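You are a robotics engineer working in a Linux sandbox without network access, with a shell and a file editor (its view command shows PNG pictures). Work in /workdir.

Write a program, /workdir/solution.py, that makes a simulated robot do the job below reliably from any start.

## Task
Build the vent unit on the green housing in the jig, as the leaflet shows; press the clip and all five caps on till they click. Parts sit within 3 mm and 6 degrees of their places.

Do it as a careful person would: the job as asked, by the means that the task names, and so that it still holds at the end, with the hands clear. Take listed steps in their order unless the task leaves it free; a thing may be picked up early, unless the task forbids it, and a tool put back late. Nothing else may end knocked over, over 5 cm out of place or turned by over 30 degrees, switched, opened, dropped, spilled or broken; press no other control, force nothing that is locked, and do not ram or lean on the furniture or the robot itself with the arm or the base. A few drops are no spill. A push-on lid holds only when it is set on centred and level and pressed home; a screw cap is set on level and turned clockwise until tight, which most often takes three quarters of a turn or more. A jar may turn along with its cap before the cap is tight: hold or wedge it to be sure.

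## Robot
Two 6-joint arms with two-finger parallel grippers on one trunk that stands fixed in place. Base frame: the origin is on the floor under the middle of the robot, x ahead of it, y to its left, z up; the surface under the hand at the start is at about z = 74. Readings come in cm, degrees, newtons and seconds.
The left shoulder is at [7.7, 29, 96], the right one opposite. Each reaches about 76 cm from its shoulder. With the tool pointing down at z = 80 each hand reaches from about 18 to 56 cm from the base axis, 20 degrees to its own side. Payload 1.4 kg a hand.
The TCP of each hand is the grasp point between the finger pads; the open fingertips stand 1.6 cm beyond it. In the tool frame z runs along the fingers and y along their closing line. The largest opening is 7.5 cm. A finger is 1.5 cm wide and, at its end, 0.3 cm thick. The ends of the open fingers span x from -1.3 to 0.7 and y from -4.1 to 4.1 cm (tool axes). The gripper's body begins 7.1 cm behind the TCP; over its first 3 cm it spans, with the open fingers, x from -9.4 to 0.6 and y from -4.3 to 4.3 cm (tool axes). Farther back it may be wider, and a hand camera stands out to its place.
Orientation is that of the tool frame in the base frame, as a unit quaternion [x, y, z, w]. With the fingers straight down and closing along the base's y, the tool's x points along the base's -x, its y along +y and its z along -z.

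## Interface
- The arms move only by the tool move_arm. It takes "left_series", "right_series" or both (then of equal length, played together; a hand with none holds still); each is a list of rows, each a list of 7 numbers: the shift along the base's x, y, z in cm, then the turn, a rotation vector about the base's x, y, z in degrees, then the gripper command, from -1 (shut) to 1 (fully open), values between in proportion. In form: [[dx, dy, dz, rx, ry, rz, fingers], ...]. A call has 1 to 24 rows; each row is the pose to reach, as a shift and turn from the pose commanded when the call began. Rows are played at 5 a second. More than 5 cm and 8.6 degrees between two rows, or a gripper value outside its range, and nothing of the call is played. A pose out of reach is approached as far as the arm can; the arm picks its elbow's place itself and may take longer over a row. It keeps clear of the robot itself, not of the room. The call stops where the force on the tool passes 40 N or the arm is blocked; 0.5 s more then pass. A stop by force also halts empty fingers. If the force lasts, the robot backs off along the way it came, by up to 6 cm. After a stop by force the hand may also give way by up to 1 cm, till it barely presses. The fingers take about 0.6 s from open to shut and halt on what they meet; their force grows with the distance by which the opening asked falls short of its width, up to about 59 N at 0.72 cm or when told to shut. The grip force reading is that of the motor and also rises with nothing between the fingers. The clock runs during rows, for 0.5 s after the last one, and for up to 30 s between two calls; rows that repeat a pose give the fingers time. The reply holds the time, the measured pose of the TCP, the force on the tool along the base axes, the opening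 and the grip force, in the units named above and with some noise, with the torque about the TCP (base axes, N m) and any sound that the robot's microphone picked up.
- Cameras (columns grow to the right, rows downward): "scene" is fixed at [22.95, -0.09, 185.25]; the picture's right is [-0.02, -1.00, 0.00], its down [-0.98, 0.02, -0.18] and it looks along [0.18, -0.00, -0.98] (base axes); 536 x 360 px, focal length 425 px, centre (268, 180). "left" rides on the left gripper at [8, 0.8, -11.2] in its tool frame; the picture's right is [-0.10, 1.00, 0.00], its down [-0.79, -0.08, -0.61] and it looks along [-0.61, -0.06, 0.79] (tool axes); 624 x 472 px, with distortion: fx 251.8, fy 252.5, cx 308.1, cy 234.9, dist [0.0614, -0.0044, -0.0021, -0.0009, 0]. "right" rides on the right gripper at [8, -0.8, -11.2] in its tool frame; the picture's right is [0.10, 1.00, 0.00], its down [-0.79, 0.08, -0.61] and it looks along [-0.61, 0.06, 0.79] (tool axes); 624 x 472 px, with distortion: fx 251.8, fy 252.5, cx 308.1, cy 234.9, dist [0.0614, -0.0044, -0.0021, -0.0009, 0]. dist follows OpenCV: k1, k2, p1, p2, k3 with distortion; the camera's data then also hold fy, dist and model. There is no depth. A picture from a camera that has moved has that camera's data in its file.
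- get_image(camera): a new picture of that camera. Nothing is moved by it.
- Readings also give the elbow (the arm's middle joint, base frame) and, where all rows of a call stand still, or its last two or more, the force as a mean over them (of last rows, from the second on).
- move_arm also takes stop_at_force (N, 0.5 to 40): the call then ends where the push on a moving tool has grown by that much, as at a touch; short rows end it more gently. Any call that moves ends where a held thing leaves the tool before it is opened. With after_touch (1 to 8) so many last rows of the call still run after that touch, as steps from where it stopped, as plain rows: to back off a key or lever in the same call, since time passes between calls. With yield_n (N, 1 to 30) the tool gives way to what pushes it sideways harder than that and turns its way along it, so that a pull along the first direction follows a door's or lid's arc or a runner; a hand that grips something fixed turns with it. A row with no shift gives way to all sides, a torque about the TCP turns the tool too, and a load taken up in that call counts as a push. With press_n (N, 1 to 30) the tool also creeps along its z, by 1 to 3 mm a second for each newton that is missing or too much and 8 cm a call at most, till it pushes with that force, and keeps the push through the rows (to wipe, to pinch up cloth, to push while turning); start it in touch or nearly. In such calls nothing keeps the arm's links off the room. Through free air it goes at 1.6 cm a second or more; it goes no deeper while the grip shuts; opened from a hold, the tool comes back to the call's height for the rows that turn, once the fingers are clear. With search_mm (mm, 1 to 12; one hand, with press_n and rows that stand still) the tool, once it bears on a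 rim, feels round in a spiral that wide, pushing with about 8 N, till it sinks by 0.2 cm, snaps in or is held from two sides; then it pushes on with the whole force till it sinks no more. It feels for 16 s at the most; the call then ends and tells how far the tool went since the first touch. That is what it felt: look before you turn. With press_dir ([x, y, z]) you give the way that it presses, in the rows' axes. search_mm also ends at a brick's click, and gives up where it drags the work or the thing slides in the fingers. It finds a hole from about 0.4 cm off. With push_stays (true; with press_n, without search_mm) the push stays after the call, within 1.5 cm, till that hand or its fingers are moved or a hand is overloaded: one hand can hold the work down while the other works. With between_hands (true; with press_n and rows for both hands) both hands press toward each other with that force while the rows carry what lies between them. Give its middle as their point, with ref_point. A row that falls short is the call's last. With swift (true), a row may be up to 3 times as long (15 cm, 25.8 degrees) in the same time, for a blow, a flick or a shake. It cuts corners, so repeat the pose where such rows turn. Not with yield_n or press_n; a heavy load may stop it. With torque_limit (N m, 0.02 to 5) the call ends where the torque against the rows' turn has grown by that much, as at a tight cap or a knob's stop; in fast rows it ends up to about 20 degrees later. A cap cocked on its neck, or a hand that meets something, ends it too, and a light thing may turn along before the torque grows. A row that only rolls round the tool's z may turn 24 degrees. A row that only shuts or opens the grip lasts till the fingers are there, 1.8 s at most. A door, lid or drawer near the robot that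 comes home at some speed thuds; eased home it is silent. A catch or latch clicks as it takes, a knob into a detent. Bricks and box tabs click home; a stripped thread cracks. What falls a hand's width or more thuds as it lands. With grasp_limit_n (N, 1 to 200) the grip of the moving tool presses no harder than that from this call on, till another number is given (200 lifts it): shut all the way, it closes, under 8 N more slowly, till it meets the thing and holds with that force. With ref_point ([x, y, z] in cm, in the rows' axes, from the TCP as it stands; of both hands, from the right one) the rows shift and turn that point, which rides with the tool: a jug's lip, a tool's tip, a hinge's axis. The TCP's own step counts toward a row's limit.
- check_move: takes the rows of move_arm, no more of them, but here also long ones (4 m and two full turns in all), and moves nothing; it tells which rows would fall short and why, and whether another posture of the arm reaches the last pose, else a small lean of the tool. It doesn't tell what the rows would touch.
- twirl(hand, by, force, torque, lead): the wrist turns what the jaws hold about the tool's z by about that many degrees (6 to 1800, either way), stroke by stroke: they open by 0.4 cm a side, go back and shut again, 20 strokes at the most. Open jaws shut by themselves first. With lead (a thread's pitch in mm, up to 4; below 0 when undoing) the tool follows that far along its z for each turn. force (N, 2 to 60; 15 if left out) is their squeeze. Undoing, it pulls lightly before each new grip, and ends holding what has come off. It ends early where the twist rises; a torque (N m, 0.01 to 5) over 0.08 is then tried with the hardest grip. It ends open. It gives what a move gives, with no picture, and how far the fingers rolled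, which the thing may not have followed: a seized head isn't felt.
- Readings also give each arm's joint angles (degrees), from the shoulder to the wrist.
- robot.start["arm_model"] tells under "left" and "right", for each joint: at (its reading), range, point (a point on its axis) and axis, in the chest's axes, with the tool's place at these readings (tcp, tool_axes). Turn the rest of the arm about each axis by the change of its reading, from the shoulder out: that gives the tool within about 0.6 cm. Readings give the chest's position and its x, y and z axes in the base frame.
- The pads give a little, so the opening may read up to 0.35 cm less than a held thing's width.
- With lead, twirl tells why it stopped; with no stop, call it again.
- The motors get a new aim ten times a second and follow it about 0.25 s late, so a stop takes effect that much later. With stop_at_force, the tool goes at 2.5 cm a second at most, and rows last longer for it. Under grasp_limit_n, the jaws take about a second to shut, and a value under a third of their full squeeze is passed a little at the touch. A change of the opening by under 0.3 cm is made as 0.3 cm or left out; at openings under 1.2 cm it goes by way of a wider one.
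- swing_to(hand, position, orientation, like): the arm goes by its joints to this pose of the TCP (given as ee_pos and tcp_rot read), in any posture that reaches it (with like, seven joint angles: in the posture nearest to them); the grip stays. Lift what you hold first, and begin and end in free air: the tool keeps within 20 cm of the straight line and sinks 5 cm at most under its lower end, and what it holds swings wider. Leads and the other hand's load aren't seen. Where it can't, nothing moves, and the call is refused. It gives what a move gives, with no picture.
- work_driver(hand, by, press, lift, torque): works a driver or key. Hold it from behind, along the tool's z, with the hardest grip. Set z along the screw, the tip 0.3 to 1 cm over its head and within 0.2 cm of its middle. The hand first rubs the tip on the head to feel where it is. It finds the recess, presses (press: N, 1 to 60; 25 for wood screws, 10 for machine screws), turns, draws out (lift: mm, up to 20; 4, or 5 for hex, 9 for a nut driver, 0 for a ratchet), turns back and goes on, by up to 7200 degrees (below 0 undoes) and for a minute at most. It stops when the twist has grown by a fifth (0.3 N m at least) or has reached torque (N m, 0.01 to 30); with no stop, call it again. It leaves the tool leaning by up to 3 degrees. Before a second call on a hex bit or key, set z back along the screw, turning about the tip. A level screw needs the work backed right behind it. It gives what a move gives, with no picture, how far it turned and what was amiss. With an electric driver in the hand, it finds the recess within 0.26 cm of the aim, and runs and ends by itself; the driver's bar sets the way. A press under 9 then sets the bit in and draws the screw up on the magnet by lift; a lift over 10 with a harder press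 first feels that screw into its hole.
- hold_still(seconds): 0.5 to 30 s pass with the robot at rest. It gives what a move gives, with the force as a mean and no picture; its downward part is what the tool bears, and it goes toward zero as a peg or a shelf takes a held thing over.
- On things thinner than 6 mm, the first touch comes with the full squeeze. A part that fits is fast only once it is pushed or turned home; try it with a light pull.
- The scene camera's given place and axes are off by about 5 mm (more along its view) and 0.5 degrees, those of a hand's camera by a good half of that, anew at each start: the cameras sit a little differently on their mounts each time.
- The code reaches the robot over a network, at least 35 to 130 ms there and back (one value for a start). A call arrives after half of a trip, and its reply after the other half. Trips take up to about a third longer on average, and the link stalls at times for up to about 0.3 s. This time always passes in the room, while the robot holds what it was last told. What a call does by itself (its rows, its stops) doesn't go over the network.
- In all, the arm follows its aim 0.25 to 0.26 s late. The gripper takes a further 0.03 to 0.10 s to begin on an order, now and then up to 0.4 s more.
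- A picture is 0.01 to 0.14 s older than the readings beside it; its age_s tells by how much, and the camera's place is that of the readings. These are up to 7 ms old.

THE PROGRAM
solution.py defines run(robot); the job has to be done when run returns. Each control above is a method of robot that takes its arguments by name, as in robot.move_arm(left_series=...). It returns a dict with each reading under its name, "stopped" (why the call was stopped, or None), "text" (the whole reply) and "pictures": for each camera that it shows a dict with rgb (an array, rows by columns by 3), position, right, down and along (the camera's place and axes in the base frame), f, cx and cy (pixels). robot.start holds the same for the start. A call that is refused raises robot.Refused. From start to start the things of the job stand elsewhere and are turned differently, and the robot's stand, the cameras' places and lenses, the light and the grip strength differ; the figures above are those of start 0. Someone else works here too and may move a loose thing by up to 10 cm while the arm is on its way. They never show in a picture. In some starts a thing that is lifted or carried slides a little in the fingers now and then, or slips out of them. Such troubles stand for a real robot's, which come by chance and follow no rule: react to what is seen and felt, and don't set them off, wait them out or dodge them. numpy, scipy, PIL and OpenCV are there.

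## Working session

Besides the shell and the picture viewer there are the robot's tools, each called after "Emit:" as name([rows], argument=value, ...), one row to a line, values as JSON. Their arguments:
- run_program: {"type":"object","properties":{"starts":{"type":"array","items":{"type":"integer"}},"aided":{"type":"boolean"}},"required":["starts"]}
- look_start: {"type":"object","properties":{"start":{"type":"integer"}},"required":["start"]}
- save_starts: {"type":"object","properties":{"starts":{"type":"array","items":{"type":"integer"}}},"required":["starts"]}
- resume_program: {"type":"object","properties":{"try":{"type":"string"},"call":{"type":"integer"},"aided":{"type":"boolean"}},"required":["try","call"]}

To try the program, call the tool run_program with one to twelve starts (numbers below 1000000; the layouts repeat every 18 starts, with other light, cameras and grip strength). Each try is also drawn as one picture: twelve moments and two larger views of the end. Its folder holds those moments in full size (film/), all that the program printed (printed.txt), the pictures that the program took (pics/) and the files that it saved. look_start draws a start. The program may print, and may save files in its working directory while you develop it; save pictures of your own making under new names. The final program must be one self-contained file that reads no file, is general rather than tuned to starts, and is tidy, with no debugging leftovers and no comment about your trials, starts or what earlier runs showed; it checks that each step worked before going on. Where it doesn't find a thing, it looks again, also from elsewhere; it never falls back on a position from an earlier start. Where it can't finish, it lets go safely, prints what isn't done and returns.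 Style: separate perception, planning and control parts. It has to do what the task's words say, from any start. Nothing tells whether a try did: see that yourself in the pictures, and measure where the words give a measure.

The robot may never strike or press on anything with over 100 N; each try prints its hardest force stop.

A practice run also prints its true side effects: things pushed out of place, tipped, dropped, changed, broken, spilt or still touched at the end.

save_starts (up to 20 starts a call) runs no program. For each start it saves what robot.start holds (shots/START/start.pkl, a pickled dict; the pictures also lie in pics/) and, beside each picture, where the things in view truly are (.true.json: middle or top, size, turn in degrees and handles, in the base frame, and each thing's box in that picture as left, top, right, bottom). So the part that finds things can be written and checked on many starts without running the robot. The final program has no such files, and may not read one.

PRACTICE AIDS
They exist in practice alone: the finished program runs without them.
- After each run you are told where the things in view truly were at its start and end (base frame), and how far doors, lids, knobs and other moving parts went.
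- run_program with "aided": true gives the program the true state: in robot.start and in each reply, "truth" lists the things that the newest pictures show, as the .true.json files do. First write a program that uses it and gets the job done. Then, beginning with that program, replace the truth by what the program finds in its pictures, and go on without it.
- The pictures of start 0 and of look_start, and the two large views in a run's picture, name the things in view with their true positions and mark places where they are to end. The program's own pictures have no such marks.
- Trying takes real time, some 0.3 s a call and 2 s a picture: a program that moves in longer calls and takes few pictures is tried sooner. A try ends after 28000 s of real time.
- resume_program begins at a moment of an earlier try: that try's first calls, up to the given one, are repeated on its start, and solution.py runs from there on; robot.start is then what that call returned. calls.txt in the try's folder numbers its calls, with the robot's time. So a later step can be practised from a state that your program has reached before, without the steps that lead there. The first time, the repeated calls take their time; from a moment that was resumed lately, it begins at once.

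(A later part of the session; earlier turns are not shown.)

```bash
cd /workdir && cat src/a_geom.py src/b_shapes.py
```

```text
"""Builds the vent unit on the housing in the jig with a two-armed robot.

Lengths are in cm and angles in degrees.  Poses are 4 x 4 matrices.  The file has these parts:
geometry, shapes of the things, perception, planning, control, and the job itself.
"""
import itertools
from collections import namedtuple
from contextlib import suppress
from functools import cached_property, lru_cache
from operator import attrgetter

import cv2
import numpy as np
from scipy.linalg import block_diag, eigh
from scipy.ndimage import gaussian_filter1d, map_coordinates, maximum_filter1d
from scipy.spatial import ConvexHull
from scipy.spatial.transform import Rotation

# ======================================================================================
# Geometry
# ======================================================================================

UP = np.array([0.0, 0.0, 1.0])


def unit(v):
    v = np.asarray(v, float)
    return v / np.maximum(np.linalg.norm(v, axis=-1, keepdims=True), 1e-12)


def turn(rotvec):
    """Rotation matrix of a rotation vector in degrees."""
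    return cv2.Rodrigues(np.radians(np.asarray(rotvec, float)))[0]


def turn_of(matrix):
    """Rotation vector, in degrees, of a rotation matrix."""
    return Rotation.from_matrix(matrix[:3, :3]).as_rotvec(degrees=True)


def pose(place=(0, 0, 0), axes=None):
    T = np.eye(4)
    T[:3, 3] = place
    if axes is not None:
        T[:3, :3] = axes
    return T


def flat_pose(place, yaw=0.0):
    return pose(place, turn([0, 0, yaw]))


def inverse(T):
    return pose(-T[:3, :3].T @ T[:3, 3], T[:3, :3].T)


def apply(T, points):
    """Many points moved by one pose, or one point moved by many poses."""
    return np.asarray(points, float) @ np.swapaxes(T[..., :3, :3], -1, -2) + T[..., :3, 3]


def shifted(T, shift):
    return pose(T[:3, 3] + shift, T[:3, :3])


def nudged(T, step):
    """T moved by a step of six numbers (shift, turn) in its own axes."""
    return T @ pose(step[:3], turn(step[3:]))


def step_between(A, B):
    """The step for which nudged(A, step) is B."""
    D = inverse(A) @ B
    return np.r_[D[:3, 3], turn_of(D)]


def heading_of(vector):
    return np.degrees(np.arctan2(vector[..., 1], vector[..., 0]))


def yaw_of(T):
    return heading_of(T[:3, 0])


def tilt_of(T):
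    return np.degrees(np.arccos(np.clip(T[2, 2], -1, 1)))


def wrap(angle, period=360.0):
    return (angle + period / 2) % period - period / 2


class Block:
    """A convex solid with flat faces."""

    def __init__(self, corners, stuff):
        self.stuff = stuff
        self.corners = np.asarray(corners, float)
        hull = ConvexHull(self.corners)
        planes = hull.equations
        first = np.argmax(planes[:, :3] @ planes[:, :3].T > 0.99999, axis=1)
        self.planes = planes[np.unique(first)]
        edges = {}
        for k, (triangle, others) in enumerate(zip(hull.simplices, hull.neighbors)):
            for corner, other in zip(triangle, others):
                if first[k] != first[other]:
                    edges[tuple(sorted(set(triangle) - {corner}))] = (planes[k, :3], planes[other, :3])
        self.edges = [(self.corners[a], self.corners[b], faces) for (a, b), faces in sorted(edges.items())]


def box(x, y, z, stuff, yaw=0):
    return Block(np.array(list(itertools.product(x, y, z))) @ turn([0, 0, yaw]).T, stuff)


Drum = namedtuple("Drum", "x y radius bottom top stuff")


class Shape:
    """A rigid thing made of blocks and upright drums, with points along its edges.

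    A solid whose stuff is ANY only hides what is behind it.
    """

    def __init__(self, solids, spacing=0.25, fewest=0):
        self.solids = solids
        self.blocks = [s for s in solids if isinstance(s, Block)]
        self.drums = [s for s in solids if isinstance(s, Drum)]
        self.stuff = np.array([s.stuff for s in self.blocks + self.drums])
        most = max([len(b.planes) for b in self.blocks], default=1)
        self.planes = np.array([np.resize(b.planes, (most, 4)) for b in self.blocks], np.float32)
        self.rounds = np.array([d[:5] for d in self.drums], float).reshape(-1, 5)
        self.spacing = spacing
        rows = []
        for block in self.blocks:
            for a, b, faces in block.edges:
                rows += [np.r_[a + t * (b - a), unit(b - a), faces[0], faces[1]]
                         for t in self._fractions(np.linalg.norm(b - a), fewest * (np.linalg.norm(b - a) > 0.3))]
        for drum in self.drums:
            for angle in 2 * np.pi * self._fractions(max(2 * np.pi * drum.radius, 12 * spacing)):
                out = np.array([np.cos(angle), np.sin(angle), 0])
                for z, end in ((drum.bottom, -UP), (drum.top, UP)):
                    if end[2] > 0 or drum.top - drum.bottom > 0.1:
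                        rows.append(np.r_[drum.radius * out + [drum.x, drum.y, z], -out[1], out[0], 0, out, end])
        self.rows = np.array(rows)
        corners = [b.corners for b in self.blocks]
        corners += [[(x - r, y - r, bottom), (x + r, y + r, top)] for x, y, r, bottom, top in self.rounds]
        self.low, self.high = np.vstack(corners).min(0), np.vstack(corners).max(0)

    def _fractions(self, length, fewest=0):
        count = max(int(length / self.spacing + 0.37), fewest)
        return (np.arange(count) + 0.5) / max(count, 1)

    def outline(self, eye):
        """Points on the edges and outlines that face the eye, and the directions of these edges."""
        sight = eye - self.rows[:, :3]
        facing = ((sight * self.rows[:, 6:9]).sum(1) > 0) | ((sight * self.rows[:, 9:]).sum(1) > 0)
        points, ways = [self.rows[:, :3]], [self.rows[:, 3:6]]
        for x, y, radius, bottom, top in self.rounds:
            heights = bottom + (top - bottom) * self._fractions(top - bottom)
            toward = np.arctan2(eye[1] - y, eye[0] - x)
            spread = np.arccos(min(radius / np.hypot(eye[0] - x, eye[1] - y), 1.0))
            for angle in (toward - spread, toward + spread):
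                foot = [x + radius * np.cos(angle), y + radius * np.sin(angle), 0]
                points.append(foot + heights[:, None] * UP)
                ways.append(np.tile(UP, (len(heights), 1)))
        points, ways = np.vstack(points), np.vstack(ways)
        return points, ways, np.r_[facing, np.ones(len(points) - len(facing), bool)]

    def cast(self, eye, rays):
        """For each ray: how far it goes to this shape, what stuff it meets and the normal there."""
        depth, stuff, normal = np.full(len(rays), np.inf), np.zeros(len(rays), int), np.zeros((len(rays), 3))
        with np.errstate(divide="ignore", invalid="ignore"):
            ends = (np.array([self.low, self.high]) - eye)[:, None] / rays
            near = np.flatnonzero(ends.min(0).max(1) <= ends.max(0).min(1))
            if not len(near):
                return depth, stuff, normal
            rays = rays[near]
            hits = [hit(eye, rays) for hit, solids in ((self._hit_blocks, self.blocks), (self._hit_drums, self.drums))
                    if solids]
        reach, normals = np.hstack([h[0] for h in hits]), np.hstack([h[1] for h in hits])
        each, first = np.arange(len(rays)), reach.argmin(1)
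        depth[near], stuff[near], normal[near] = reach[each, first], self.stuff[first], normals[each, first]
        return depth, stuff, normal

    def _hit_blocks(self, eye, rays):
        normals = self.planes[..., :3]
        slope = np.einsum("bpk,rk->prb", normals, rays.astype(np.float32), optimize=True)
        t = -(normals @ eye + self.planes[..., 3]).T[:, None].astype(np.float32) / slope
        entries = np.where(slope < 0, t, -np.inf)
        enter, leave = entries.max(0), np.where(slope >= 0, t, np.inf).min(0)
        reach = np.where((enter < leave) & (enter > 0), enter, np.inf)
        return reach, normals[np.arange(len(normals)), entries.argmax(0)]

    def _hit_drums(self, eye, rays):
        x, y, radius, bottom, top = self.rounds.T
        ox, oy, dx, dy, dz = eye[0] - x, eye[1] - y, rays[:, :1], rays[:, 1:2], rays[:, 2:]
        a, b = dx * dx + dy * dy, ox * dx + oy * dy
        root = np.sqrt(b * b - a * (ox * ox + oy * oy - radius * radius))
        t_low, t_high = (bottom - eye[2]) / dz, (top - eye[2]) / dz
        wall, lid = (-b - root) / a, np.minimum(t_low, t_high)
        enter, leave = np.maximum(wall, lid), np.minimum((-b + root) / a, np.maximum(t_low, t_high))
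        reach = np.where((enter < leave) & (enter > 0), enter, np.inf)
        side = np.stack([(ox + wall * dx) / radius, (oy + wall * dy) / radius, 0 * wall], -1)
        return reach, np.where((wall > lid)[..., None], side, -np.sign(dz)[..., None] * UP)


def cast(things, eye, rays):
    """Casts rays at (shape, pose) pairs: depth, stuff, normal and the index of what each ray meets."""
    depth, stuff = np.full(len(rays), 1e4), np.zeros(len(rays), int)
    normal, index = np.zeros((len(rays), 3)), np.full(len(rays), -1)
    for k, (shape, T) in enumerate(things):
        d, s, n = shape.cast(apply(inverse(T), eye), rays @ T[:3, :3])
        first = d < depth
        depth[first], stuff[first], normal[first], index[first] = d[first], s[first], n[first] @ T[:3, :3].T, k
    return depth, stuff, normal, index


class Lens:
    """Maps between points in a camera's axes and its pixels."""

    def __init__(self, data):
        self.height, self.width = data["rgb"].shape[:2]
        self.focal = np.array([data["f"], data.get("fy", data["f"])], float)
        self.centre = np.array([data["cx"], data["cy"]], float) - 0.5
        self.k1, self.k2, self.p1, self.p2, self.k3 = data.get("dist", np.zeros(5))

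    def _distort(self, xy):
        x, y = xy[..., 0], xy[..., 1]
        r2 = np.minimum(x * x + y * y, 4.0)
        gain = 1 + r2 * (self.k1 + r2 * (self.k2 + r2 * self.k3))
        return np.stack([x * gain + 2 * self.p1 * x * y + self.p2 * (r2 + 2 * x * x),
                         y * gain + 2 * self.p2 * x * y + self.p1 * (r2 + 2 * y * y)], -1)

    def project(self, points):
        return self._distort(points[..., :2] / np.maximum(points[..., 2:], 0.01)) * self.focal + self.centre

    def rays(self, pixels):
        wanted = (np.asarray(pixels, float) - self.centre) / self.focal
        xy = wanted.copy()
        for _ in range(8):
            xy += 0.85 * (wanted - self._distort(xy))
        return unit(np.concatenate([xy, np.ones_like(xy[..., :1])], -1))

    def shows(self, pixels, margin=0):
        return np.all((pixels >= margin) & (pixels <= np.array([self.width, self.height]) - 1 - margin), -1)


# ======================================================================================
# Shapes of the things.  Each stands on z = 0 of its own axes.
# ======================================================================================

ANY, TABLE, GREEN, METAL, DARK, SLATE, WHITE, YELLOW, BRASS, ORANGE, BLUE, PLEATS, STEEL, HOLE = range(14)
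QUARTERS = (0, 90, 180, 270)

PLATE, FLOOR, POST_TOP, PIN_TOP, SPINDLE_TOP = 9.445, 1.18, 3.61, 6.0, 4.3
PIN_PLACES = [(x, y) for x in (5.6, -5.6) for y in (-5.6, 5.6)]
SLOT_DISTANCE, SLOT_WIDTH = 6.3, 0.7
RACK_TOP, RAIL_TOP, RACK_SLOTS = 1.2, 2.3, (-6.75, -2.25, 2.25, 6.75)


def square(half, bottom, top, stuff):
    return box((-half, half), (-half, half), (bottom, top), stuff)


def jig_solids():
    solids = [square(PLATE, 0, 0.8, METAL), square(7, 0.8, 1.16, GREEN), Drum(0, 0, 0.3, 1.16, 4.25, STEEL)]
    solids += [Drum(x, y, 0.29, POST_TOP, 5.93, GREEN) for x, y in PIN_PLACES]
    for yaw in QUARTERS:
        solids.append(box((4.26, 7), (4.26, 7), (1.16, POST_TOP), GREEN, yaw))
        for side in (-1, 1):
            solids.append(box((7.07, 8.06), (side * 4.04, side * 6.59), (0.8, 1.99), DARK, yaw))
            solids += [box(rib, (side * 3.7, side * 4.26), (1.16, POST_TOP), GREEN, yaw)
                       for rib in ((5.71, 5.93), (6.67, 7))]
    return solids


def rack_solids():
    rails = [box((-2.5, 2.5), (y + side * 0.35, y + side * 0.69), (1.12, RAIL_TOP), DARK)
             for y in RACK_SLOTS for side in (-1, 1)]
    return rails + [box((-3.5, 3.5), (-8.88, 8.88), (0, 1.12), DARK)]


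def hole(x, y, radius, height):
    return Drum(x, y, radius, height, height + 0.005, HOLE)


def stack(stuff, *steps):
    """Drums on top of each other, each given by its radius and its top."""
    bottoms = [0] + [top for _, top in steps]
    return [Drum(0, 0, radius, bottom, top, stuff) for (radius, top), bottom in zip(steps, bottoms)]


def cover_solids():
    corners = [(sx * x, sy * y, z) for sx in (-1, 1) for sy in (-1, 1) for x, y in ((7, 6.66), (6.66, 7))
               for z in (0, 0.26)]
    return ([Block(corners, GREEN), Drum(0, 0, 1.3, 0.26, 2.06, GREEN), hole(0, 0, 0.89, 2.06)]
            + [hole(x, y, 0.375, 0.26) for x, y in PIN_PLACES])


class Kind:
    """A kind of part: its shape, and how it is held.

    width is the size between the fingers, tips the height of the fingertips over its underside, squeeze the
    grip in newtons, period the turn after which it looks the same (0 if it is round), and clicks tells whether
    it has to be pressed on.
    """

    def __init__(self, name, count, stuff, solids, width, tips, squeeze, period=0, clicks=False):
        self.name, self.count, self.stuff = name, count, stuff
        self.width, self.tips, self.squeeze, self.period, self.clicks = width, tips, squeeze, period, clicks
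        self.shape = Shape(solids, 0.25 if period else 0.15, 8)
        self.radius, self.height = self.shape.high[0], self.shape.high[2]
        self.small = self.radius < 2


BUSH = Kind("brass bush", 1, BRASS, stack(BRASS, (0.99, 0.26), (0.585, 2.46)) + [hole(0, 0, 0.32, 2.46)],
            width=1.2, tips=1.1, squeeze=30)
FAN = Kind("fan wheel", 1, SLATE,
           stack(SLATE, (4.2, 0.19), (1.19, 2.18)) + [hole(0, 0, 0.64, 2.18), Drum(0, 0, 3.9, 0.3, 1.0, ANY)],
           width=2.4, tips=0.9, squeeze=30)
CLIP = Kind("spindle clip", 1, YELLOW, stack(YELLOW, (0.9, 0.8), (0.78, 0.93)),
            width=1.8, tips=0.25, squeeze=35, clicks=True)
FILTER = Kind("filter", 4, BLUE,
              [box((-4.2, 4.2), (-0.25, 0.25), (0, 3.5), BLUE), box((-3.7, 3.7), (-0.255, 0.255), (0.6, 3.09), PLEATS)],
              width=0.5, tips=2.0, squeeze=50, period=180)
DAMPER = Kind("rubber damper", 4, DARK, stack(DARK, (0.875, 1.17)) + [hole(0, 0, 0.38, 1.17)],
              width=1.8, tips=0.3, squeeze=25)
COVER = Kind("cover", 1, GREEN, cover_solids(), width=2.6, tips=0.7, squeeze=40, period=90)
CAP = Kind("corner cap", 4, WHITE, stack(WHITE, (0.79, 1.21), (0.67, 1.35)),
           width=1.6, tips=0.5, squeeze=35, clicks=True)
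DUST_CAP = Kind("dust cap", 1, ORANGE, stack(ORANGE, (1.67, 1.31), (1.55, 1.45)),
                width=3.4, tips=0.4, squeeze=35, clicks=True)
KINDS = (BUSH, FAN, CLIP, FILTER, DAMPER, COVER, CAP, DUST_CAP)

# Where a part goes, and the height of its underside when it first meets what guides it there.
Seat = namedtuple("Seat", "kind pose entry")
SEATS = ([Seat(BUSH, pose([0, 0, FLOOR]), SPINDLE_TOP), Seat(FAN, pose([0, 0, 1.43]), 3.66),
          Seat(CLIP, pose([0, 0, 3.7]), SPINDLE_TOP)]
         + [Seat(FILTER, flat_pose([0, 0, 0], yaw) @ pose([0, SLOT_DISTANCE, FLOOR]), POST_TOP)
            for yaw in (-90, 180, 0, 90)]
         + [Seat(DAMPER, pose([x, y, POST_TOP]), PIN_TOP) for x, y in PIN_PLACES]
         + [Seat(COVER, pose([0, 0, 4.81]), PIN_TOP)]
         + [Seat(CAP, pose([x, y, 5.07]), PIN_TOP) for x, y in PIN_PLACES]
         + [Seat(DUST_CAP, pose([0, 0, 5.85]), 6.87)])

JIG = Shape(jig_solids())
RACK = Shape(rack_solids())
TABLE_TOP = Shape([square(200, -2, -1, TABLE)], 100)

# Sections through a finger in the tool's axes: z, front x, back x, inner y and outer y.
FINGER_SECTIONS = ((1.6, 0.54, -0.67, 0.0, 0.28), (-0.87, 0.48, -2.63, 0.0, 0.76), (-2.8, 0.52, -4.78, 0.2, 1.49),
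                   (-4.3, 0.52, -6.1, 0.2, 2.13), (-5.15, 0.52, -9.3, 0.2, 2.45))
TIP = FINGER_SECTIONS[0][0]
WIDEST = 7.5
CAMERA_BODY = Block([(x, y, z) for y in (-2, 2) for x, z in
                     ((8.85, -10.55), (10.1, -12.3), (8.45, -13.6), (0, -12.6), (0, -11.5))], ANY)


def hand_shape(opening):
    return _hand_shape(round(opening * 50) / 50)


@lru_cache(maxsize=None)
def _hand_shape(opening):
    solids = []
    for side in (-1, 1):
        rings = [[(x, side * (opening / 2 + y), z) for x in (front, back) for y in (inner, outer)]
                 for z, front, back, inner, outer in FINGER_SECTIONS]
        solids += [Block(a + b, SLATE) for a, b in zip(rings, rings[1:])]
    half = max(4.5, opening / 2 + 2.7)
    body = [box((-9.5, 0.8), (-half, half), (-9.5, -5.0), ANY), box((-8, 0.5), (-4, 4), (-20, -9.5), ANY)]
    return Shape(solids + body, 0.2)


class Part:
    """One part, and where it is believed to be."""

    def __init__(self, kind, place, score=0.0):
        self.kind, self.pose, self.score = kind, place, score

    def thing(self):
        return self.kind.shape, self.pose


class Load(Part):
    """A part in a hand; its pose is in the tool's axes.

    The hinge lies between the pads, with its y along the closing line and its z up the part.  The slip is the
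    step about the hinge by which the part has moved since it was taken from its origin.  The doubt is how far
    it may be off along the camera's line of sight.
    """

    def __init__(self, kind, held, origin):
        super().__init__(kind, held)
        self.origin = origin
        up = held[:3, 2]
        ahead = unit(np.cross([0, 1, 0], up))
        self.hinge = pose([0, 0, TIP - 0.4], np.array([ahead, np.cross(up, ahead), up]).T)
        self.taken, self.slip, self.doubt = held, np.zeros(6), 0.35

    def move_hinge(self, moved):
        self.slip, self.pose = step_between(self.hinge, moved), moved @ inverse(self.hinge) @ self.taken


class Bench:
    """All that is known of the things, in the jig's axes, whose origin is on the table under the spindle."""

    def __init__(self):
        self.loose, self.fitted = [], []
        self.rack = None
        self.walls, self.off_table = np.zeros((0, 3)), np.zeros((0, 2))

    def is_table(self, point, radius):
        return np.linalg.norm(self.off_table - point[:2], axis=1).min(initial=np.inf) > radius

    def is_open_table(self, point):
        """Whether a point is over the table, and over neither the jig nor the rack."""
        on_rack = self.rack is not None and np.all(np.abs(apply(inverse(self.rack), point))[:2] < RACK.high[:2] + 0.4)
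        return np.abs(point[:2]).max() > PLATE + 0.4 and not on_rack

    def unit_things(self, without=None):
        return [(JIG, np.eye(4))] + [part.thing() for part in self.fitted if part is not without]

    def table_things(self, without=None):
        things = [part.thing() for part in self.loose if part is not without]
        return things + ([] if self.rack is None else [(RACK, self.rack)])

    def things(self, without=None):
        return self.unit_things(without) + self.table_things(without)

    def loose_of(self, kind):
        return [part for part in self.loose if part.kind is kind]

    def missing(self):
        known = [part.kind for part in self.loose + self.fitted]
        return [kind for kind in KINDS if known.count(kind) < kind.count]
```

```bash
cd /workdir && cat src/c_vision.py src/c_wfind.py
```

```text
# ======================================================================================
# Perception: pictures, edges and fits
# ======================================================================================

GAMMA = 2.2
SWELL = 0.3
TABLE_TINT = np.array([-0.18, 0.14])
# For each stuff, the ranges of log(red / green), log(blue / green) and brightness (the table's is 1).
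LOOKS = {
    ANY: ((-9, 9), (-9, 9), (0.001, 99)),
    TABLE: ((-0.32, -0.09), (0.06, 0.26), (0.4, 1.9)),
    GREEN: ((-0.55, -0.09), (-0.75, -0.17), (0.25, 3.0)),
    METAL: ((-0.06, 0.14), (-0.15, 0.06), (0.65, 4.0)),
    DARK: ((-0.2, 0.25), (-0.25, 0.2), (0.001, 0.6)),
    SLATE: ((-0.2, 0.2), (-0.22, 0.12), (0.03, 1.0)),
    WHITE: ((-0.05, 0.15), (-0.17, 0.05), (0.85, 4.0)),
    YELLOW: ((0.05, 0.35), (-3.0, -0.6), (0.5, 3.0)),
    BRASS: ((0.1, 0.6), (-2.5, -0.4), (0.15, 3.0)),
    ORANGE: ((0.55, 1.5), (-2.0, -0.4), (0.2, 2.0)),
    BLUE: ((-1.5, -0.38), (0.28, 0.8), (0.15, 1.6)),
    PLEATS: ((-0.12, 0.2), (-0.25, 0.08), (0.15, 2.0)),
    STEEL: ((-0.25, 0.15), (-0.35, 0.1), (0.4, 3.0)),
    HOLE: ((-9, 9), (-9, 9), (0.001, 1.2)),
}
LOOK_RANGES = np.array([[a, b, np.log(light)] for _, (a, b, light) in sorted(LOOKS.items())], np.float32)
# In a shadow, or seen at a slant, things are darker and greyer.
DULL_RANGES = np.sort(np.dstack([LOOK_RANGES, LOOK_RANGES * [[0.35], [0.35], [1]] - [[0], [0], [0.9]]]))[..., ::3]
LOOK_MARGINS = np.array([0.04, 0.04, 0.15], np.float32)


def tint_of(rgb):
    logs = np.log(np.maximum(rgb, 0) + 4)
    return np.stack([logs[..., 0] - logs[..., 1], logs[..., 2] - logs[..., 1], logs[..., 1]], -1)


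class Picture:
    """A camera's picture, with its colours measured against those of the table."""

    def __init__(self, data):
        self.lens = Lens(data)
        self.rgb = data["rgb"].astype(np.float32)
        axes = Rotation.from_matrix(np.array([data["right"], data["down"], data["along"]]).T).as_matrix()
        self.given = pose(data["position"], axes)
        self.maps = {}
        self.smooth = cv2.GaussianBlur(self.rgb, (0, 0), 0.7)
        tint = tint_of(cv2.resize(self.rgb, None, fx=0.25, fy=0.25, interpolation=cv2.INTER_AREA)).reshape(-1, 3)
        table = tint[(np.abs(tint[:, :2] - TABLE_TINT).max(1) < 0.1) & (tint[:, 2] > np.log(50))]
        self.balance = np.zeros(3, np.float32) + [0, 0, np.log(100)]
        if len(table) > 100:
            self.balance = np.median(table, 0) - np.r_[TABLE_TINT, 0]

    def likeness(self, rgb, stuff, looks=LOOK_RANGES):
        """From 0 to 1: how well colours go with a stuff."""
        tint, ranges = tint_of(rgb) - self.balance, looks[stuff]
        beyond = np.maximum(np.maximum(ranges[..., 0] - tint, tint - ranges[..., 1]), 0) / LOOK_MARGINS
        return np.exp(-0.5 * (beyond ** 2).sum(-1))

    def loose_likeness(self, rgb, stuff):
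        return np.maximum(self.likeness(rgb, stuff), 0.4 * self.likeness(rgb, stuff, DULL_RANGES))

    def map_of(self, stuff):
        if stuff not in self.maps:
            self.maps[stuff] = self.likeness(self.smooth, stuff).astype(np.float32)
        return self.maps[stuff]

    def grid(self, step):
        """Rays through every so many pixels, as rows and columns."""
        rows, columns = np.mgrid[0:self.lens.height:step, 0:self.lens.width:step]
        return self.lens.rays(np.stack([columns, rows], -1))

    def hidden_by(self, things, step=4):
        """Which pixels these things cover, with a small margin."""
        rays = self.grid(step)
        hit = cast(things, np.zeros(3), rays.reshape(-1, 3))[3].reshape(rays.shape[:2]) >= 0
        hit = np.kron(hit, np.ones((step, step))).astype(np.uint8)[:self.lens.height, :self.lens.width]
        return cv2.dilate(hit, np.ones((step + 1, step + 1), np.uint8), anchor=(0, 0)) > 0

    def colours(self, pixels):
        pixels = np.asarray(pixels, np.float32)
        rows = pixels.reshape(len(pixels), -1, 2)
        found = cv2.remap(self.rgb, rows[..., 0], rows[..., 1], cv2.INTER_CUBIC, borderMode=cv2.BORDER_REPLICATE)
        return found.reshape(pixels.shape[:-1] + (3,))


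class Edges:
    """Edge points that a picture ought to show of some things, and where it has them.

    Things are (shape, pose) pairs in the camera's axes; the others hide them or stand behind them.
    """

    STEP = 0.5
    SIDE = 2.0

    def __init__(self, picture, things, others):
        self.picture = picture
        lens, scene, eye = picture.lens, things + others, np.zeros(3)
        points, ways = [], []
        for shape, T in things:
            p, w, facing = shape.outline(inverse(T)[:3, 3])
            points.append(apply(T, p[facing]))
            ways.append(w[facing] @ T[:3, :3].T)
        points, ways = np.vstack(points), np.vstack(ways)
        pixels, distance = lens.project(points), np.linalg.norm(points, axis=1)
        along = lens.project(points + 0.01 * ways) - pixels
        keep = (points[:, 2] > 2) & lens.shows(pixels, 5) & (np.linalg.norm(along, axis=1) * points[:, 2] > 0.6)
        keep[keep] = cast(scene, eye, unit(points[keep]))[0] > distance[keep] - 0.12
        points, pixels, along, distance = points[keep], pixels[keep], unit(along[keep]), distance[keep]
        across = np.stack([-along[:, 1], along[:, 0]], 1)
        probes = lens.rays(pixels + np.array([-2.4, -0.5, 0.5, 2.4])[:, None, None] * across).reshape(-1, 3)
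        depth, stuff, normal, index = (a.reshape((4, len(points)) + a.shape[1:]) for a in cast(scene, eye, probes))

        def alike(a, b, cosine):
            return (stuff[a] == stuff[b]) & (((normal[a] * normal[b]).sum(1) > cosine) | (stuff[a] == ANY))

        own = (index >= 0) & (index < len(things)) & (np.abs(depth - distance) < 0.6)
        keep = own[1:3].any(0) & ~(own & (stuff == ANY)).any(0) & (depth.min(0) > distance - 1.5)
        clean = alike(0, 1, 0.3) & alike(2, 3, 0.3)
        border = (stuff[1] != stuff[2]) & (stuff[0] == stuff[1]) & (stuff[2] == stuff[3])
        keep &= border | (clean & ~alike(1, 2, 0.8))
        self.trust = np.where(border & clean, 1.0, 0.4)[keep]
        self.points, self.across = points[keep], across[keep]
        self.stuffs, self.outward = stuff[1:3, keep], (1.0 * own[1] - own[2])[keep]
        self.pixels, self.quality, self.weights = pixels[keep], 0 * self.trust, 0 * self.trust

    def search(self, motion, reach):
        """Looks across each edge, up to reach pixels from where this motion puts it."""
        if not len(self.points):
            return
        start = self.picture.lens.project(apply(motion, self.points))
        side = int(self.SIDE / self.STEP)
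        count = int(np.ceil(reach / self.STEP)) + side + 2
        offsets = np.arange(-count, count + 1) * self.STEP
        line = start[:, None] + offsets[:, None] * self.across[:, None]
        along = self.across[:, None, ::-1] * [1, -1]
        profile = sum(self.picture.colours(line + k * along) for k in (-1, 0, 1)) / 3
        before, after, offsets = profile[:, :-2 * side], profile[:, 2 * side:], offsets[side:-side]
        light = np.maximum(profile, 1) ** GAMMA
        slope = gaussian_filter1d(light, 1.3, axis=1, order=1)[:, side:-side] / self.STEP
        sharpness = np.maximum((slope * unit(light[:, 2 * side:] - light[:, :-2 * side])).sum(-1), 0)
        strength = sharpness / (GAMMA * np.maximum((before + after).mean(-1) / 2, 20) ** (GAMMA - 1))
        like_before, like_after = (
            maximum_filter1d(self.picture.loose_likeness(profile, stuff[:, None]), 4, axis=1, origin=origin)
            for stuff, origin in zip(self.stuffs, (1, -2)))
        fitting = (0.03 + like_before[:, :-2 * side]) * (0.03 + like_after[:, 2 * side:])
        peak = (sharpness[:, 1:-1] >= sharpness[:, :-2]) & (sharpness[:, 1:-1] > sharpness[:, 2:])
        quality = (strength ** 2 / (strength ** 2 + 7 ** 2) * np.sqrt(fitting))[:, 1:-1] * peak
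        best = (quality * np.exp(-0.5 * (offsets[1:-1] / reach) ** 2)).argmax(1)
        each = np.arange(len(best))
        left, middle, right = (sharpness[each, best + k] for k in range(3))
        shift = np.clip(0.5 * (left - right) / np.minimum(left - 2 * middle + right, -1e-6), -0.5, 0.5)
        self.pixels = start + (offsets[best + 1] + shift * self.STEP)[:, None] * self.across
        self.quality = quality[each, best] * self.picture.lens.shows(self.pixels, 3)
        self.weights = self.quality * self.trust

    def misses(self, motion, swell=0.0):
        """By how many pixels the edges, moved and with their outlines swollen, miss those found."""
        pixels = self.picture.lens.project(apply(motion, self.points))
        return ((pixels - self.pixels) * self.across).sum(1) + swell * self.outward

    def borne_out(self, swell):
        tolerance = np.maximum(0.05 * self.picture.lens.focal[0] / self.points[:, 2], 1)
        return (np.abs(self.misses(np.eye(4), swell)) < tolerance) & (self.quality > 0.25)

    def support(self, swell):
        """The share of the edges between different stuffs that the picture bears out, in the worst direction."""
        plain = (self.stuffs[0] != self.stuffs[1]) & (self.stuffs != HOLE).all(0)
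        ways, good = self.across[plain], self.borne_out(swell)[plain]
        return float(eigh(ways.T @ (ways * good[:, None]), ways.T @ ways + 0.2 * np.eye(2), eigvals_only=True)[0])


def robust_fit(misses, weights, start, prior, scale, rounds=4):
    """Minimises weighted misses, discounting those beyond scale, with a prior information matrix about zero.

    Returns the solution and its information matrix.
    """
    x = np.array(start, float)
    for _ in range(rounds):
        r = misses(x)
        J = np.stack([(misses(x + 1e-3 * e) - r) / 1e-3 for e in np.eye(len(x))], 1)
        w = weights / (1 + (r / scale) ** 2) ** 2 / max(scale, 1.0) ** 2
        information = J.T @ (J * w[:, None]) + prior
        x -= np.linalg.solve(information, J.T @ (w * r) + prior @ x)
    return x, information


def information_of(*spread):
    return np.diag(1 / np.square(np.array(spread, float)))


# The score is the share of all edges, faint ones too, that are borne out.
Fit = namedtuple("Fit", "pose information support score edges")


def fit_edges(picture, pivot, things, others, prior, reach, start=np.zeros(6)):
    """Moves things together, about a pivot, till their edges lie on those in the picture.

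    All poses are in the camera's axes.  The prior is the information on the pivot's step beforehand.
    The fit holds the pivot's new pose.  As blur makes things look bigger or smaller, their swell is fitted too.
    """
    step, prior, back = np.r_[start, 0], block_diag(prior, SWELL ** -2), inverse(pivot)
    for k, r in enumerate([r for r in (16, 11, 8, 5, 3.5) if r <= reach] + [2.5, 1.5]):
        if k == 0 or r in (8, 2.5):
            drawn = nudged(pivot, step[:6])
            edges = Edges(picture, [(shape, drawn @ back @ T) for shape, T in things], others)

        def motion(x, undo=inverse(drawn)):
            return nudged(pivot, x[:6]) @ undo

        edges.search(motion(step), r)
        step, information = robust_fit(lambda x: edges.misses(motion(x), x[6]), edges.weights, step, prior, 0.55 * r)
    edges.points = apply(motion(step), edges.points)
    information = np.linalg.inv(np.linalg.inv(information)[:6, :6])
    score = edges.borne_out(step[6]).sum() / max(len(edges.points), 12)
    return Fit(nudged(pivot, step[:6]), information, edges.support(step[6]), score, edges)


def seen_from(camera, things):
    back = inverse(camera)
    return [(shape, back @ T) for shape, T in things]


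def rough_turn(picture, things, others, span):
    """The turn about the camera, up to span degrees, that lays the colours of the jig best on the picture."""
    rays = picture.grid(5).reshape(-1, 3)
    stuff = cast(things, np.zeros(3), rays)[1]
    free = ~picture.hidden_by(others)[::5, ::5]
    green, table = (cv2.GaussianBlur(picture.map_of(s), (0, 0), 2)[::5, ::5] for s in (GREEN, TABLE))
    marks = [(rays[chosen][::1 + chosen.sum() // 300], chosen.sum() * free * scores) for chosen, scores in
             ((stuff == GREEN, 2 * green - 1), ((stuff == METAL) | (stuff == DARK), 0.6 - 1.2 * (green + table)))
             if chosen.any()]
    best = np.zeros(3)
    for size, count in ((2.5, int(np.ceil(span / 2.5))), (1.0, 1), (0.4, 1)):
        options = best + size * np.array(list(itertools.product(range(-count, count + 1), repeat=3)))
        turns = Rotation.from_rotvec(options, degrees=True).as_matrix().transpose(0, 2, 1)
        total = np.zeros(len(options))
        for some, scores in marks:
            pixels = picture.lens.project(some @ turns) / 5
            total += map_coordinates(scores, [pixels[..., 1], pixels[..., 0]], order=1).mean(1)
        best = options[total.argmax()]
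    return np.r_[0, 0, 0, best]


# ======================================================================================
# Perception: finding the things
# ======================================================================================

TABLE_HEIGHT = 74.0
CELL = 0.4
GRID = np.stack(np.meshgrid(np.arange(-45, 90, CELL), np.arange(-75, 70, CELL), indexing="ij"), -1)
ROUGH = information_of(0.6, 0.6, 0.15, 0.3, 0.3, 4)
SLIP = information_of(0.08, 0.06, 0.3, 1.0, 3.0, 2.0)
WIDE_SLIP = information_of(0.4, 0.1, 0.5, 3.0, 10.0, 4.0)


def ring(inner, outer):
    return lambda x, y: (np.maximum(abs(x), abs(y)) >= inner) & (np.maximum(abs(x), abs(y)) < outer)


# How the larger things look from above: for each of their colours, its height and where it lies.
JIG_MARKS = ((GREEN, 1.5, ring(0, 6.3)), (METAL, 0.8, ring(8.2, 9.2)), (TABLE, 0, ring(10.2, 11.4)))
COVER_MARKS = ((GREEN, 0.3, ring(0, 6.7)), (TABLE, 0, ring(7.4, 8.6)))
RACK_MARKS = ((BLUE, RACK_TOP + FILTER.height, lambda x, y: (abs(x) < 4.2) & (abs(abs(abs(y) - 4.5) - 2.25) < 0.3)),
              (SLATE, RACK_TOP, lambda x, y: (abs(x) < 3.5) & (abs(y) < 8.8)),
              (TABLE, 0, lambda x, y: (abs(x) < 6) & (abs(y) < 11) & ((abs(x) > 4.8) | (abs(y) > 9.6))))


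class View:
    """A picture, its camera's pose, and the hand that is in front of it (in the camera's axes)."""

    def __init__(self, picture, camera, hand):
        self.picture, self.camera, self.hand = picture, camera, hand

    @cached_property
    def free(self):
        return ~self.picture.hidden_by(self.hand)

    def around(self, things):
        return self.hand + seen_from(self.camera, things + [(TABLE_TOP, np.eye(4))])

    def fit(self, shape, place, prior, others, reach):
        """Fits one thing, starting from place."""
        seen = inverse(self.camera) @ place
        fit = fit_edges(self.picture, seen, [(shape, seen)], self.around(others), prior, reach)
        return fit._replace(pose=self.camera @ fit.pose)

    def pixels_of(self, points):
        """Where points lie in the picture, and whether they are in plain view there."""
        seen = apply(inverse(self.camera), points)
        pixels = self.picture.lens.project(seen)
        shown = self.picture.lens.shows(pixels, 2) & (seen[..., 2] > 0.4 * np.linalg.norm(seen, axis=-1))
        column, row = np.moveaxis(np.where(shown[..., None], pixels.round(), 0).astype(int), -1, 0)
        return (row, column), shown & self.free[row, column]

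    def from_above(self, stuff, height):
        """For each cell of the grid at this height: 1 where it shows the stuff, -1 where not, 0 if unseen."""
        pixels, shown = self.pixels_of(np.dstack([GRID, np.full(GRID.shape[:2], height)]))
        return ((2 * self.picture.map_of(stuff)[pixels] - 1) * shown).astype(np.float32)

    def point_at(self, pixel, height):
        ray = self.camera[:3, :3] @ self.picture.lens.rays(pixel)
        return self.camera[:3, 3] + ray * (height - self.camera[2, 3]) / min(ray[2], -0.05)

    def has_table_round(self, point, kind):
        angles = np.radians(np.arange(0, 360, 15))
        pixels, shown = self.pixels_of((kind.radius + 0.7) * np.c_[np.cos(angles), np.sin(angles), 0 * angles]
                                       + point * [1, 1, 0])
        return (self.picture.map_of(TABLE)[pixels] * shown).sum() > 0.35 * shown.sum()

    def worth(self, place):
        """How well this view can tell where a thing is: the more, the nearer and the more from above."""
        sight = self.camera[:3, 3] - place[:3, 3]
        return min(30 * sight[2] / (sight @ sight), 1.0)

    def share_of(self, stuff, shape, place):
        """The share of a thing's visible area that has this stuff's colour; None if it is out of sight."""
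        seen = inverse(self.camera) @ place
        corners = self.picture.lens.project(apply(seen, list(itertools.product(*zip(shape.low, shape.high)))))
        pixels = np.stack(np.meshgrid(*np.linspace(corners.min(0), corners.max(0), 24).T), -1).reshape(-1, 2)
        pixels = pixels[self.picture.lens.shows(pixels)]
        _, met, _, index = cast([(shape, seen)] + self.hand, np.zeros(3), self.picture.lens.rays(pixels))
        pixels = pixels[(index == 0) & (met == stuff)]
        if len(pixels) < 12 or seen[2, 3] < 2:
            return None
        return float(self.picture.likeness(self.picture.colours(pixels), stuff).mean())


def match_marks(view, marks, period, table=0.0):
    """The flat pose at which marks agree best with a view, and how well (up to 1)."""
    maps = [view.from_above(stuff, table + height) for stuff, height, _ in marks]
    cells = CELL * np.stack(np.mgrid[-40:41, -40:41], -1)
    best = (None, -1.0)
    for yaw in np.arange(-period / 2, period / 2, 5.0):
        x, y = np.moveaxis(cells @ turn([0, 0, yaw])[:2, :2], -1, 0)
        scores = sum(cv2.filter2D(seen, -1, inside(x, y) / inside(x, y).sum(), borderType=cv2.BORDER_CONSTANT)
                     for seen, (_, _, inside) in zip(maps, marks)) / len(marks)
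        if scores.max() > best[1]:
            best = (flat_pose(np.r_[GRID.reshape(-1, 2)[scores.argmax()], table], yaw), float(scores.max()))
    return best


def level(place, height):
    return flat_pose([place[0, 3], place[1, 3], height], yaw_of(place))


def find_by_marks(view, marks, period, things_at, others, shifts=(0,)):
    """Finds a larger thing; things_at gives its shapes for a pose.  Returns its pose and a score, or None.

    shifts are steps along its y by which it could be mistaken.
    """
    if view.picture.map_of(marks[0][0]).sum() < 150:
        return None
    place, score = match_marks(view, marks, period)
    if score < 0.3:
        return None
    starts = [inverse(view.camera) @ place @ pose([0, shift, 0]) for shift in shifts]
    fits = [fit_edges(view.picture, seen, things_at(seen), view.around(others), ROUGH, 8) for seen in starts]
    fit = max(fits, key=lambda fit: fit.support * (len(fit.edges.points) > 80))
    if fit.support < 0.5 or len(fit.edges.points) <= 80:
        return None
    return level(view.camera @ fit.pose, 0), fit.support * score * view.worth(place)


def filter_places(rack):
    return [rack @ pose([0, y, RACK_TOP]) for y in RACK_SLOTS]


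def find_rack(view, bench):
    def things_at(rack):
        return [(RACK, rack)] + [(FILTER.shape, place) for place in filter_places(rack)]

    return find_by_marks(view, RACK_MARKS, 180, things_at, bench.unit_things(), (0, -4.5, 4.5))


def find_cover(view, bench):
    found = find_by_marks(view, COVER_MARKS, 90, lambda place: [(COVER.shape, place)], bench.unit_things())
    return [Part(COVER, *found)] if found and np.abs(found[0][:2, 3]).max() > PLATE else []


def find_round(view, kind, bench):
    """Round parts of a kind that stand on the table: blobs of its colour and size whose outline fits."""
    mask = ((view.picture.map_of(kind.stuff) - view.picture.map_of(TABLE) > 0.4) & view.free).astype(np.uint8)
    mask = cv2.morphologyEx(mask, cv2.MORPH_OPEN, np.ones((2, 2), np.uint8))
    _, _, sizes, middles = cv2.connectedComponentsWithStats(mask)
    fixed, found = bench.unit_things() + ([] if bench.rack is None else [(RACK, bench.rack)]), []
    for area, middle in zip(sizes[1:, cv2.CC_STAT_AREA], middles[1:]):
        point = view.point_at(middle, min(kind.height / 2, 0.8))
        seen = apply(inverse(view.camera), point)
        usual = np.pi * (kind.radius * view.picture.lens.focal[0]) ** 2 * np.linalg.norm(seen) / seen[2] ** 3
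        if not 0.25 < area / usual < 3.5 or usual < 30 or not bench.is_open_table(point):
            continue
        fit = view.fit(kind.shape, pose([point[0], point[1], 0]), ROUGH, fixed, 8 if kind is FAN else 5)
        share = view.share_of(kind.stuff, kind.shape, fit.pose) or 0
        if fit.support > 0.6 and share > 0.4 and len(fit.edges.points) > 15 and view.has_table_round(point, kind):
            found.append(Part(kind, pose([*fit.pose[:2, 3], 0]), fit.support * share * view.worth(fit.pose)))
    return found


def find_parts(view, kind, bench):
    if kind is COVER:
        return find_cover(view, bench)
    if kind is not FILTER:
        return find_round(view, kind, bench)
    places = [] if bench.rack is None else filter_places(bench.rack)
    return [Part(FILTER, place, 1.0) for place in places if (view.share_of(BLUE, FILTER.shape, place) or 0) > 0.3]


def gap_between(a, b):
    return np.linalg.norm(a[:2, 3] - b[:2, 3])


def merge_sightings(sightings, known):
    """The likeliest parts among sightings from several views, as many as are lacking beside the known ones."""
    groups = []
    for seen in sorted(sightings, key=lambda part: -part.score):
        same = [group for group in groups if group.kind is seen.kind and gap_between(group.pose, seen.pose) < 1.2]
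        if same:
            same[0].score += seen.score
        else:
            groups.append(Part(seen.kind, seen.pose, seen.score))
    chosen = list(known)
    for group in sorted(groups, key=lambda part: -part.score):
        taken = any(gap_between(group.pose, part.pose) < (4 if part.kind is FAN else 1.2) for part in chosen)
        if not taken and sum(part.kind is group.kind for part in chosen) < group.kind.count:
            chosen.append(group)
    return chosen[len(known):]


def find_walls(views):
    """Points on the front of what stands up white behind the jig, such as the leaflet."""
    white, table = (sum(view.from_above(stuff, 0) > 0.3 for view in views) for stuff in (WHITE, TABLE))
    blocked = ((white > 1) & (table == 0) & (GRID[..., 0] > PLATE + 5)).astype(np.uint8)
    blocked = cv2.morphologyEx(blocked, cv2.MORPH_OPEN, np.ones((7, 7), np.uint8))
    depth = CELL * cv2.distanceTransform(cv2.dilate(blocked, np.ones((3, 3), np.uint8)), cv2.DIST_L2, 3)[::3, ::3]
    near = (depth > 0) & (depth < 6)
    return np.c_[GRID[::3, ::3][near], 4 * depth[near]]


def find_off_table(views):
    """Points, at the table's height, that aren't known to be on it."""
    table = (sum(view.from_above(TABLE, 0) > 0.3 for view in views) > 0).astype(np.uint8)
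    return GRID[::2, ::2][cv2.morphologyEx(table, cv2.MORPH_CLOSE, np.ones((15, 15), np.uint8))[::2, ::2] == 0]


def guess_jig(scene, hand_views):
    """The jig's pose in the base frame, roughly, from views whose cameras are given in that frame."""
    place, score = match_marks(scene, JIG_MARKS, 90, TABLE_HEIGHT)
    others = [match_marks(view, JIG_MARKS, 90, TABLE_HEIGHT) for view in hand_views]
    return max([(place, 2 * score if score > 0.42 else 0)] + others, key=lambda found: found[1])[0]


def find_camera(view, bench, doubt):
    """Where a view's camera truly is, from the jig and the cover; doubt is how many degrees it may be off."""
    things = seen_from(view.camera, bench.unit_things())
    marks = [thing for thing in things if thing[0] in (JIG, COVER.shape)]
    others = [thing for thing in things if thing[0] not in (JIG, COVER.shape)]
    start = rough_turn(view.picture, things, view.hand, doubt) if doubt > 2 else np.zeros(6)
    spread = min(doubt, 4)
    prior = information_of(*[0.15 + spread / 3] * 3, *[spread] * 3)
    others += view.around(bench.table_things())
    fit = fit_edges(view.picture, np.eye(4), marks, others, prior, 5 + 2 * spread, start)
    return fit._replace(pose=view.camera @ inverse(fit.pose))


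def find_load(view, mount, load, bench):
    """How a part sits in the fingers: the fit of its hinge, in the tool's axes."""
    back = inverse(mount)
    others = view.hand[:1] + View(view.picture, view.camera, []).around(bench.things())
    things = [(load.kind.shape, back @ load.taken)]
    depth = np.r_[load.doubt * unit((load.taken - mount)[:3, 3]) @ load.hinge[:3, :3], 0, 0, 0]
    tries = [(SLIP, load.slip, 8), (SLIP, np.zeros(6), 16), (SLIP, np.array([0, 0, -0.5, 0, 0, 0]), 16)]
    tries += [(WIDE_SLIP, np.array([along, 0, along, 0, pitch, 0]), 16)
              for along, pitch in ((0, 0), (0, 12), (0, -12), (0.4, 0), (-0.4, 0), (-0.8, 0), (0, 25), (0, -25))]

    def merit(fit):
        slip = step_between(back @ load.hinge, fit.pose)
        return (fit.score + fit.support) / 2 - 0.015 * abs(slip[4]) - 0.1 * np.linalg.norm(slip[:3])

    fit = None
    for prior, start, reach in tries:
        prior = np.linalg.inv(np.linalg.inv(prior) + np.outer(depth, depth))
        other = fit_edges(view.picture, back @ load.hinge, things, others, prior, reach, start)
        if fit is None or merit(other) > merit(fit) + 0.05:
            fit = other
        if fit.score > 0.8:
            break
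    return fit._replace(pose=mount @ fit.pose)


def sits_well(view, part, bench):
    """Whether a view shows a fitted part on its place, all the way down and level.  A filter has to show its face."""
    if part.kind is FILTER and abs(unit(apply(inverse(part.pose), view.camera[:3, 3]))[1]) < 0.2:
        return False
    fit = view.fit(part.kind.shape, part.pose, information_of(0.1, 0.1, 0.5, 3, 3, 1), bench.things(part), 8)
    step = step_between(part.pose, fit.pose)
    note('  fitted %.2f' % fit.support, step)  #dev
    return fit.support > 0.45 and fit.score > 0.55 and np.abs(step[:3]).max() < 0.35 and np.abs(step[3:]).max() < 3


def find_mount(picture, mount, opening):
    """The camera's true pose on the tool, from how it sees the fingers."""
    tool, prior = inverse(mount), information_of(0.25, 0.25, 0.3, 0.2, 0.2, 0.2)
    starts = [np.r_[shift, 0, 0, 0] for shift in [np.zeros(3), *(0.35 * np.eye(3)), *(-0.35 * np.eye(3))]]
    fits = [fit_edges(picture, tool, [(hand_shape(opening), tool)], [], prior, 8, start) for start in starts]
    best = max(fits, key=lambda fit: fit.support)
    return inverse(best.pose), best.support
```

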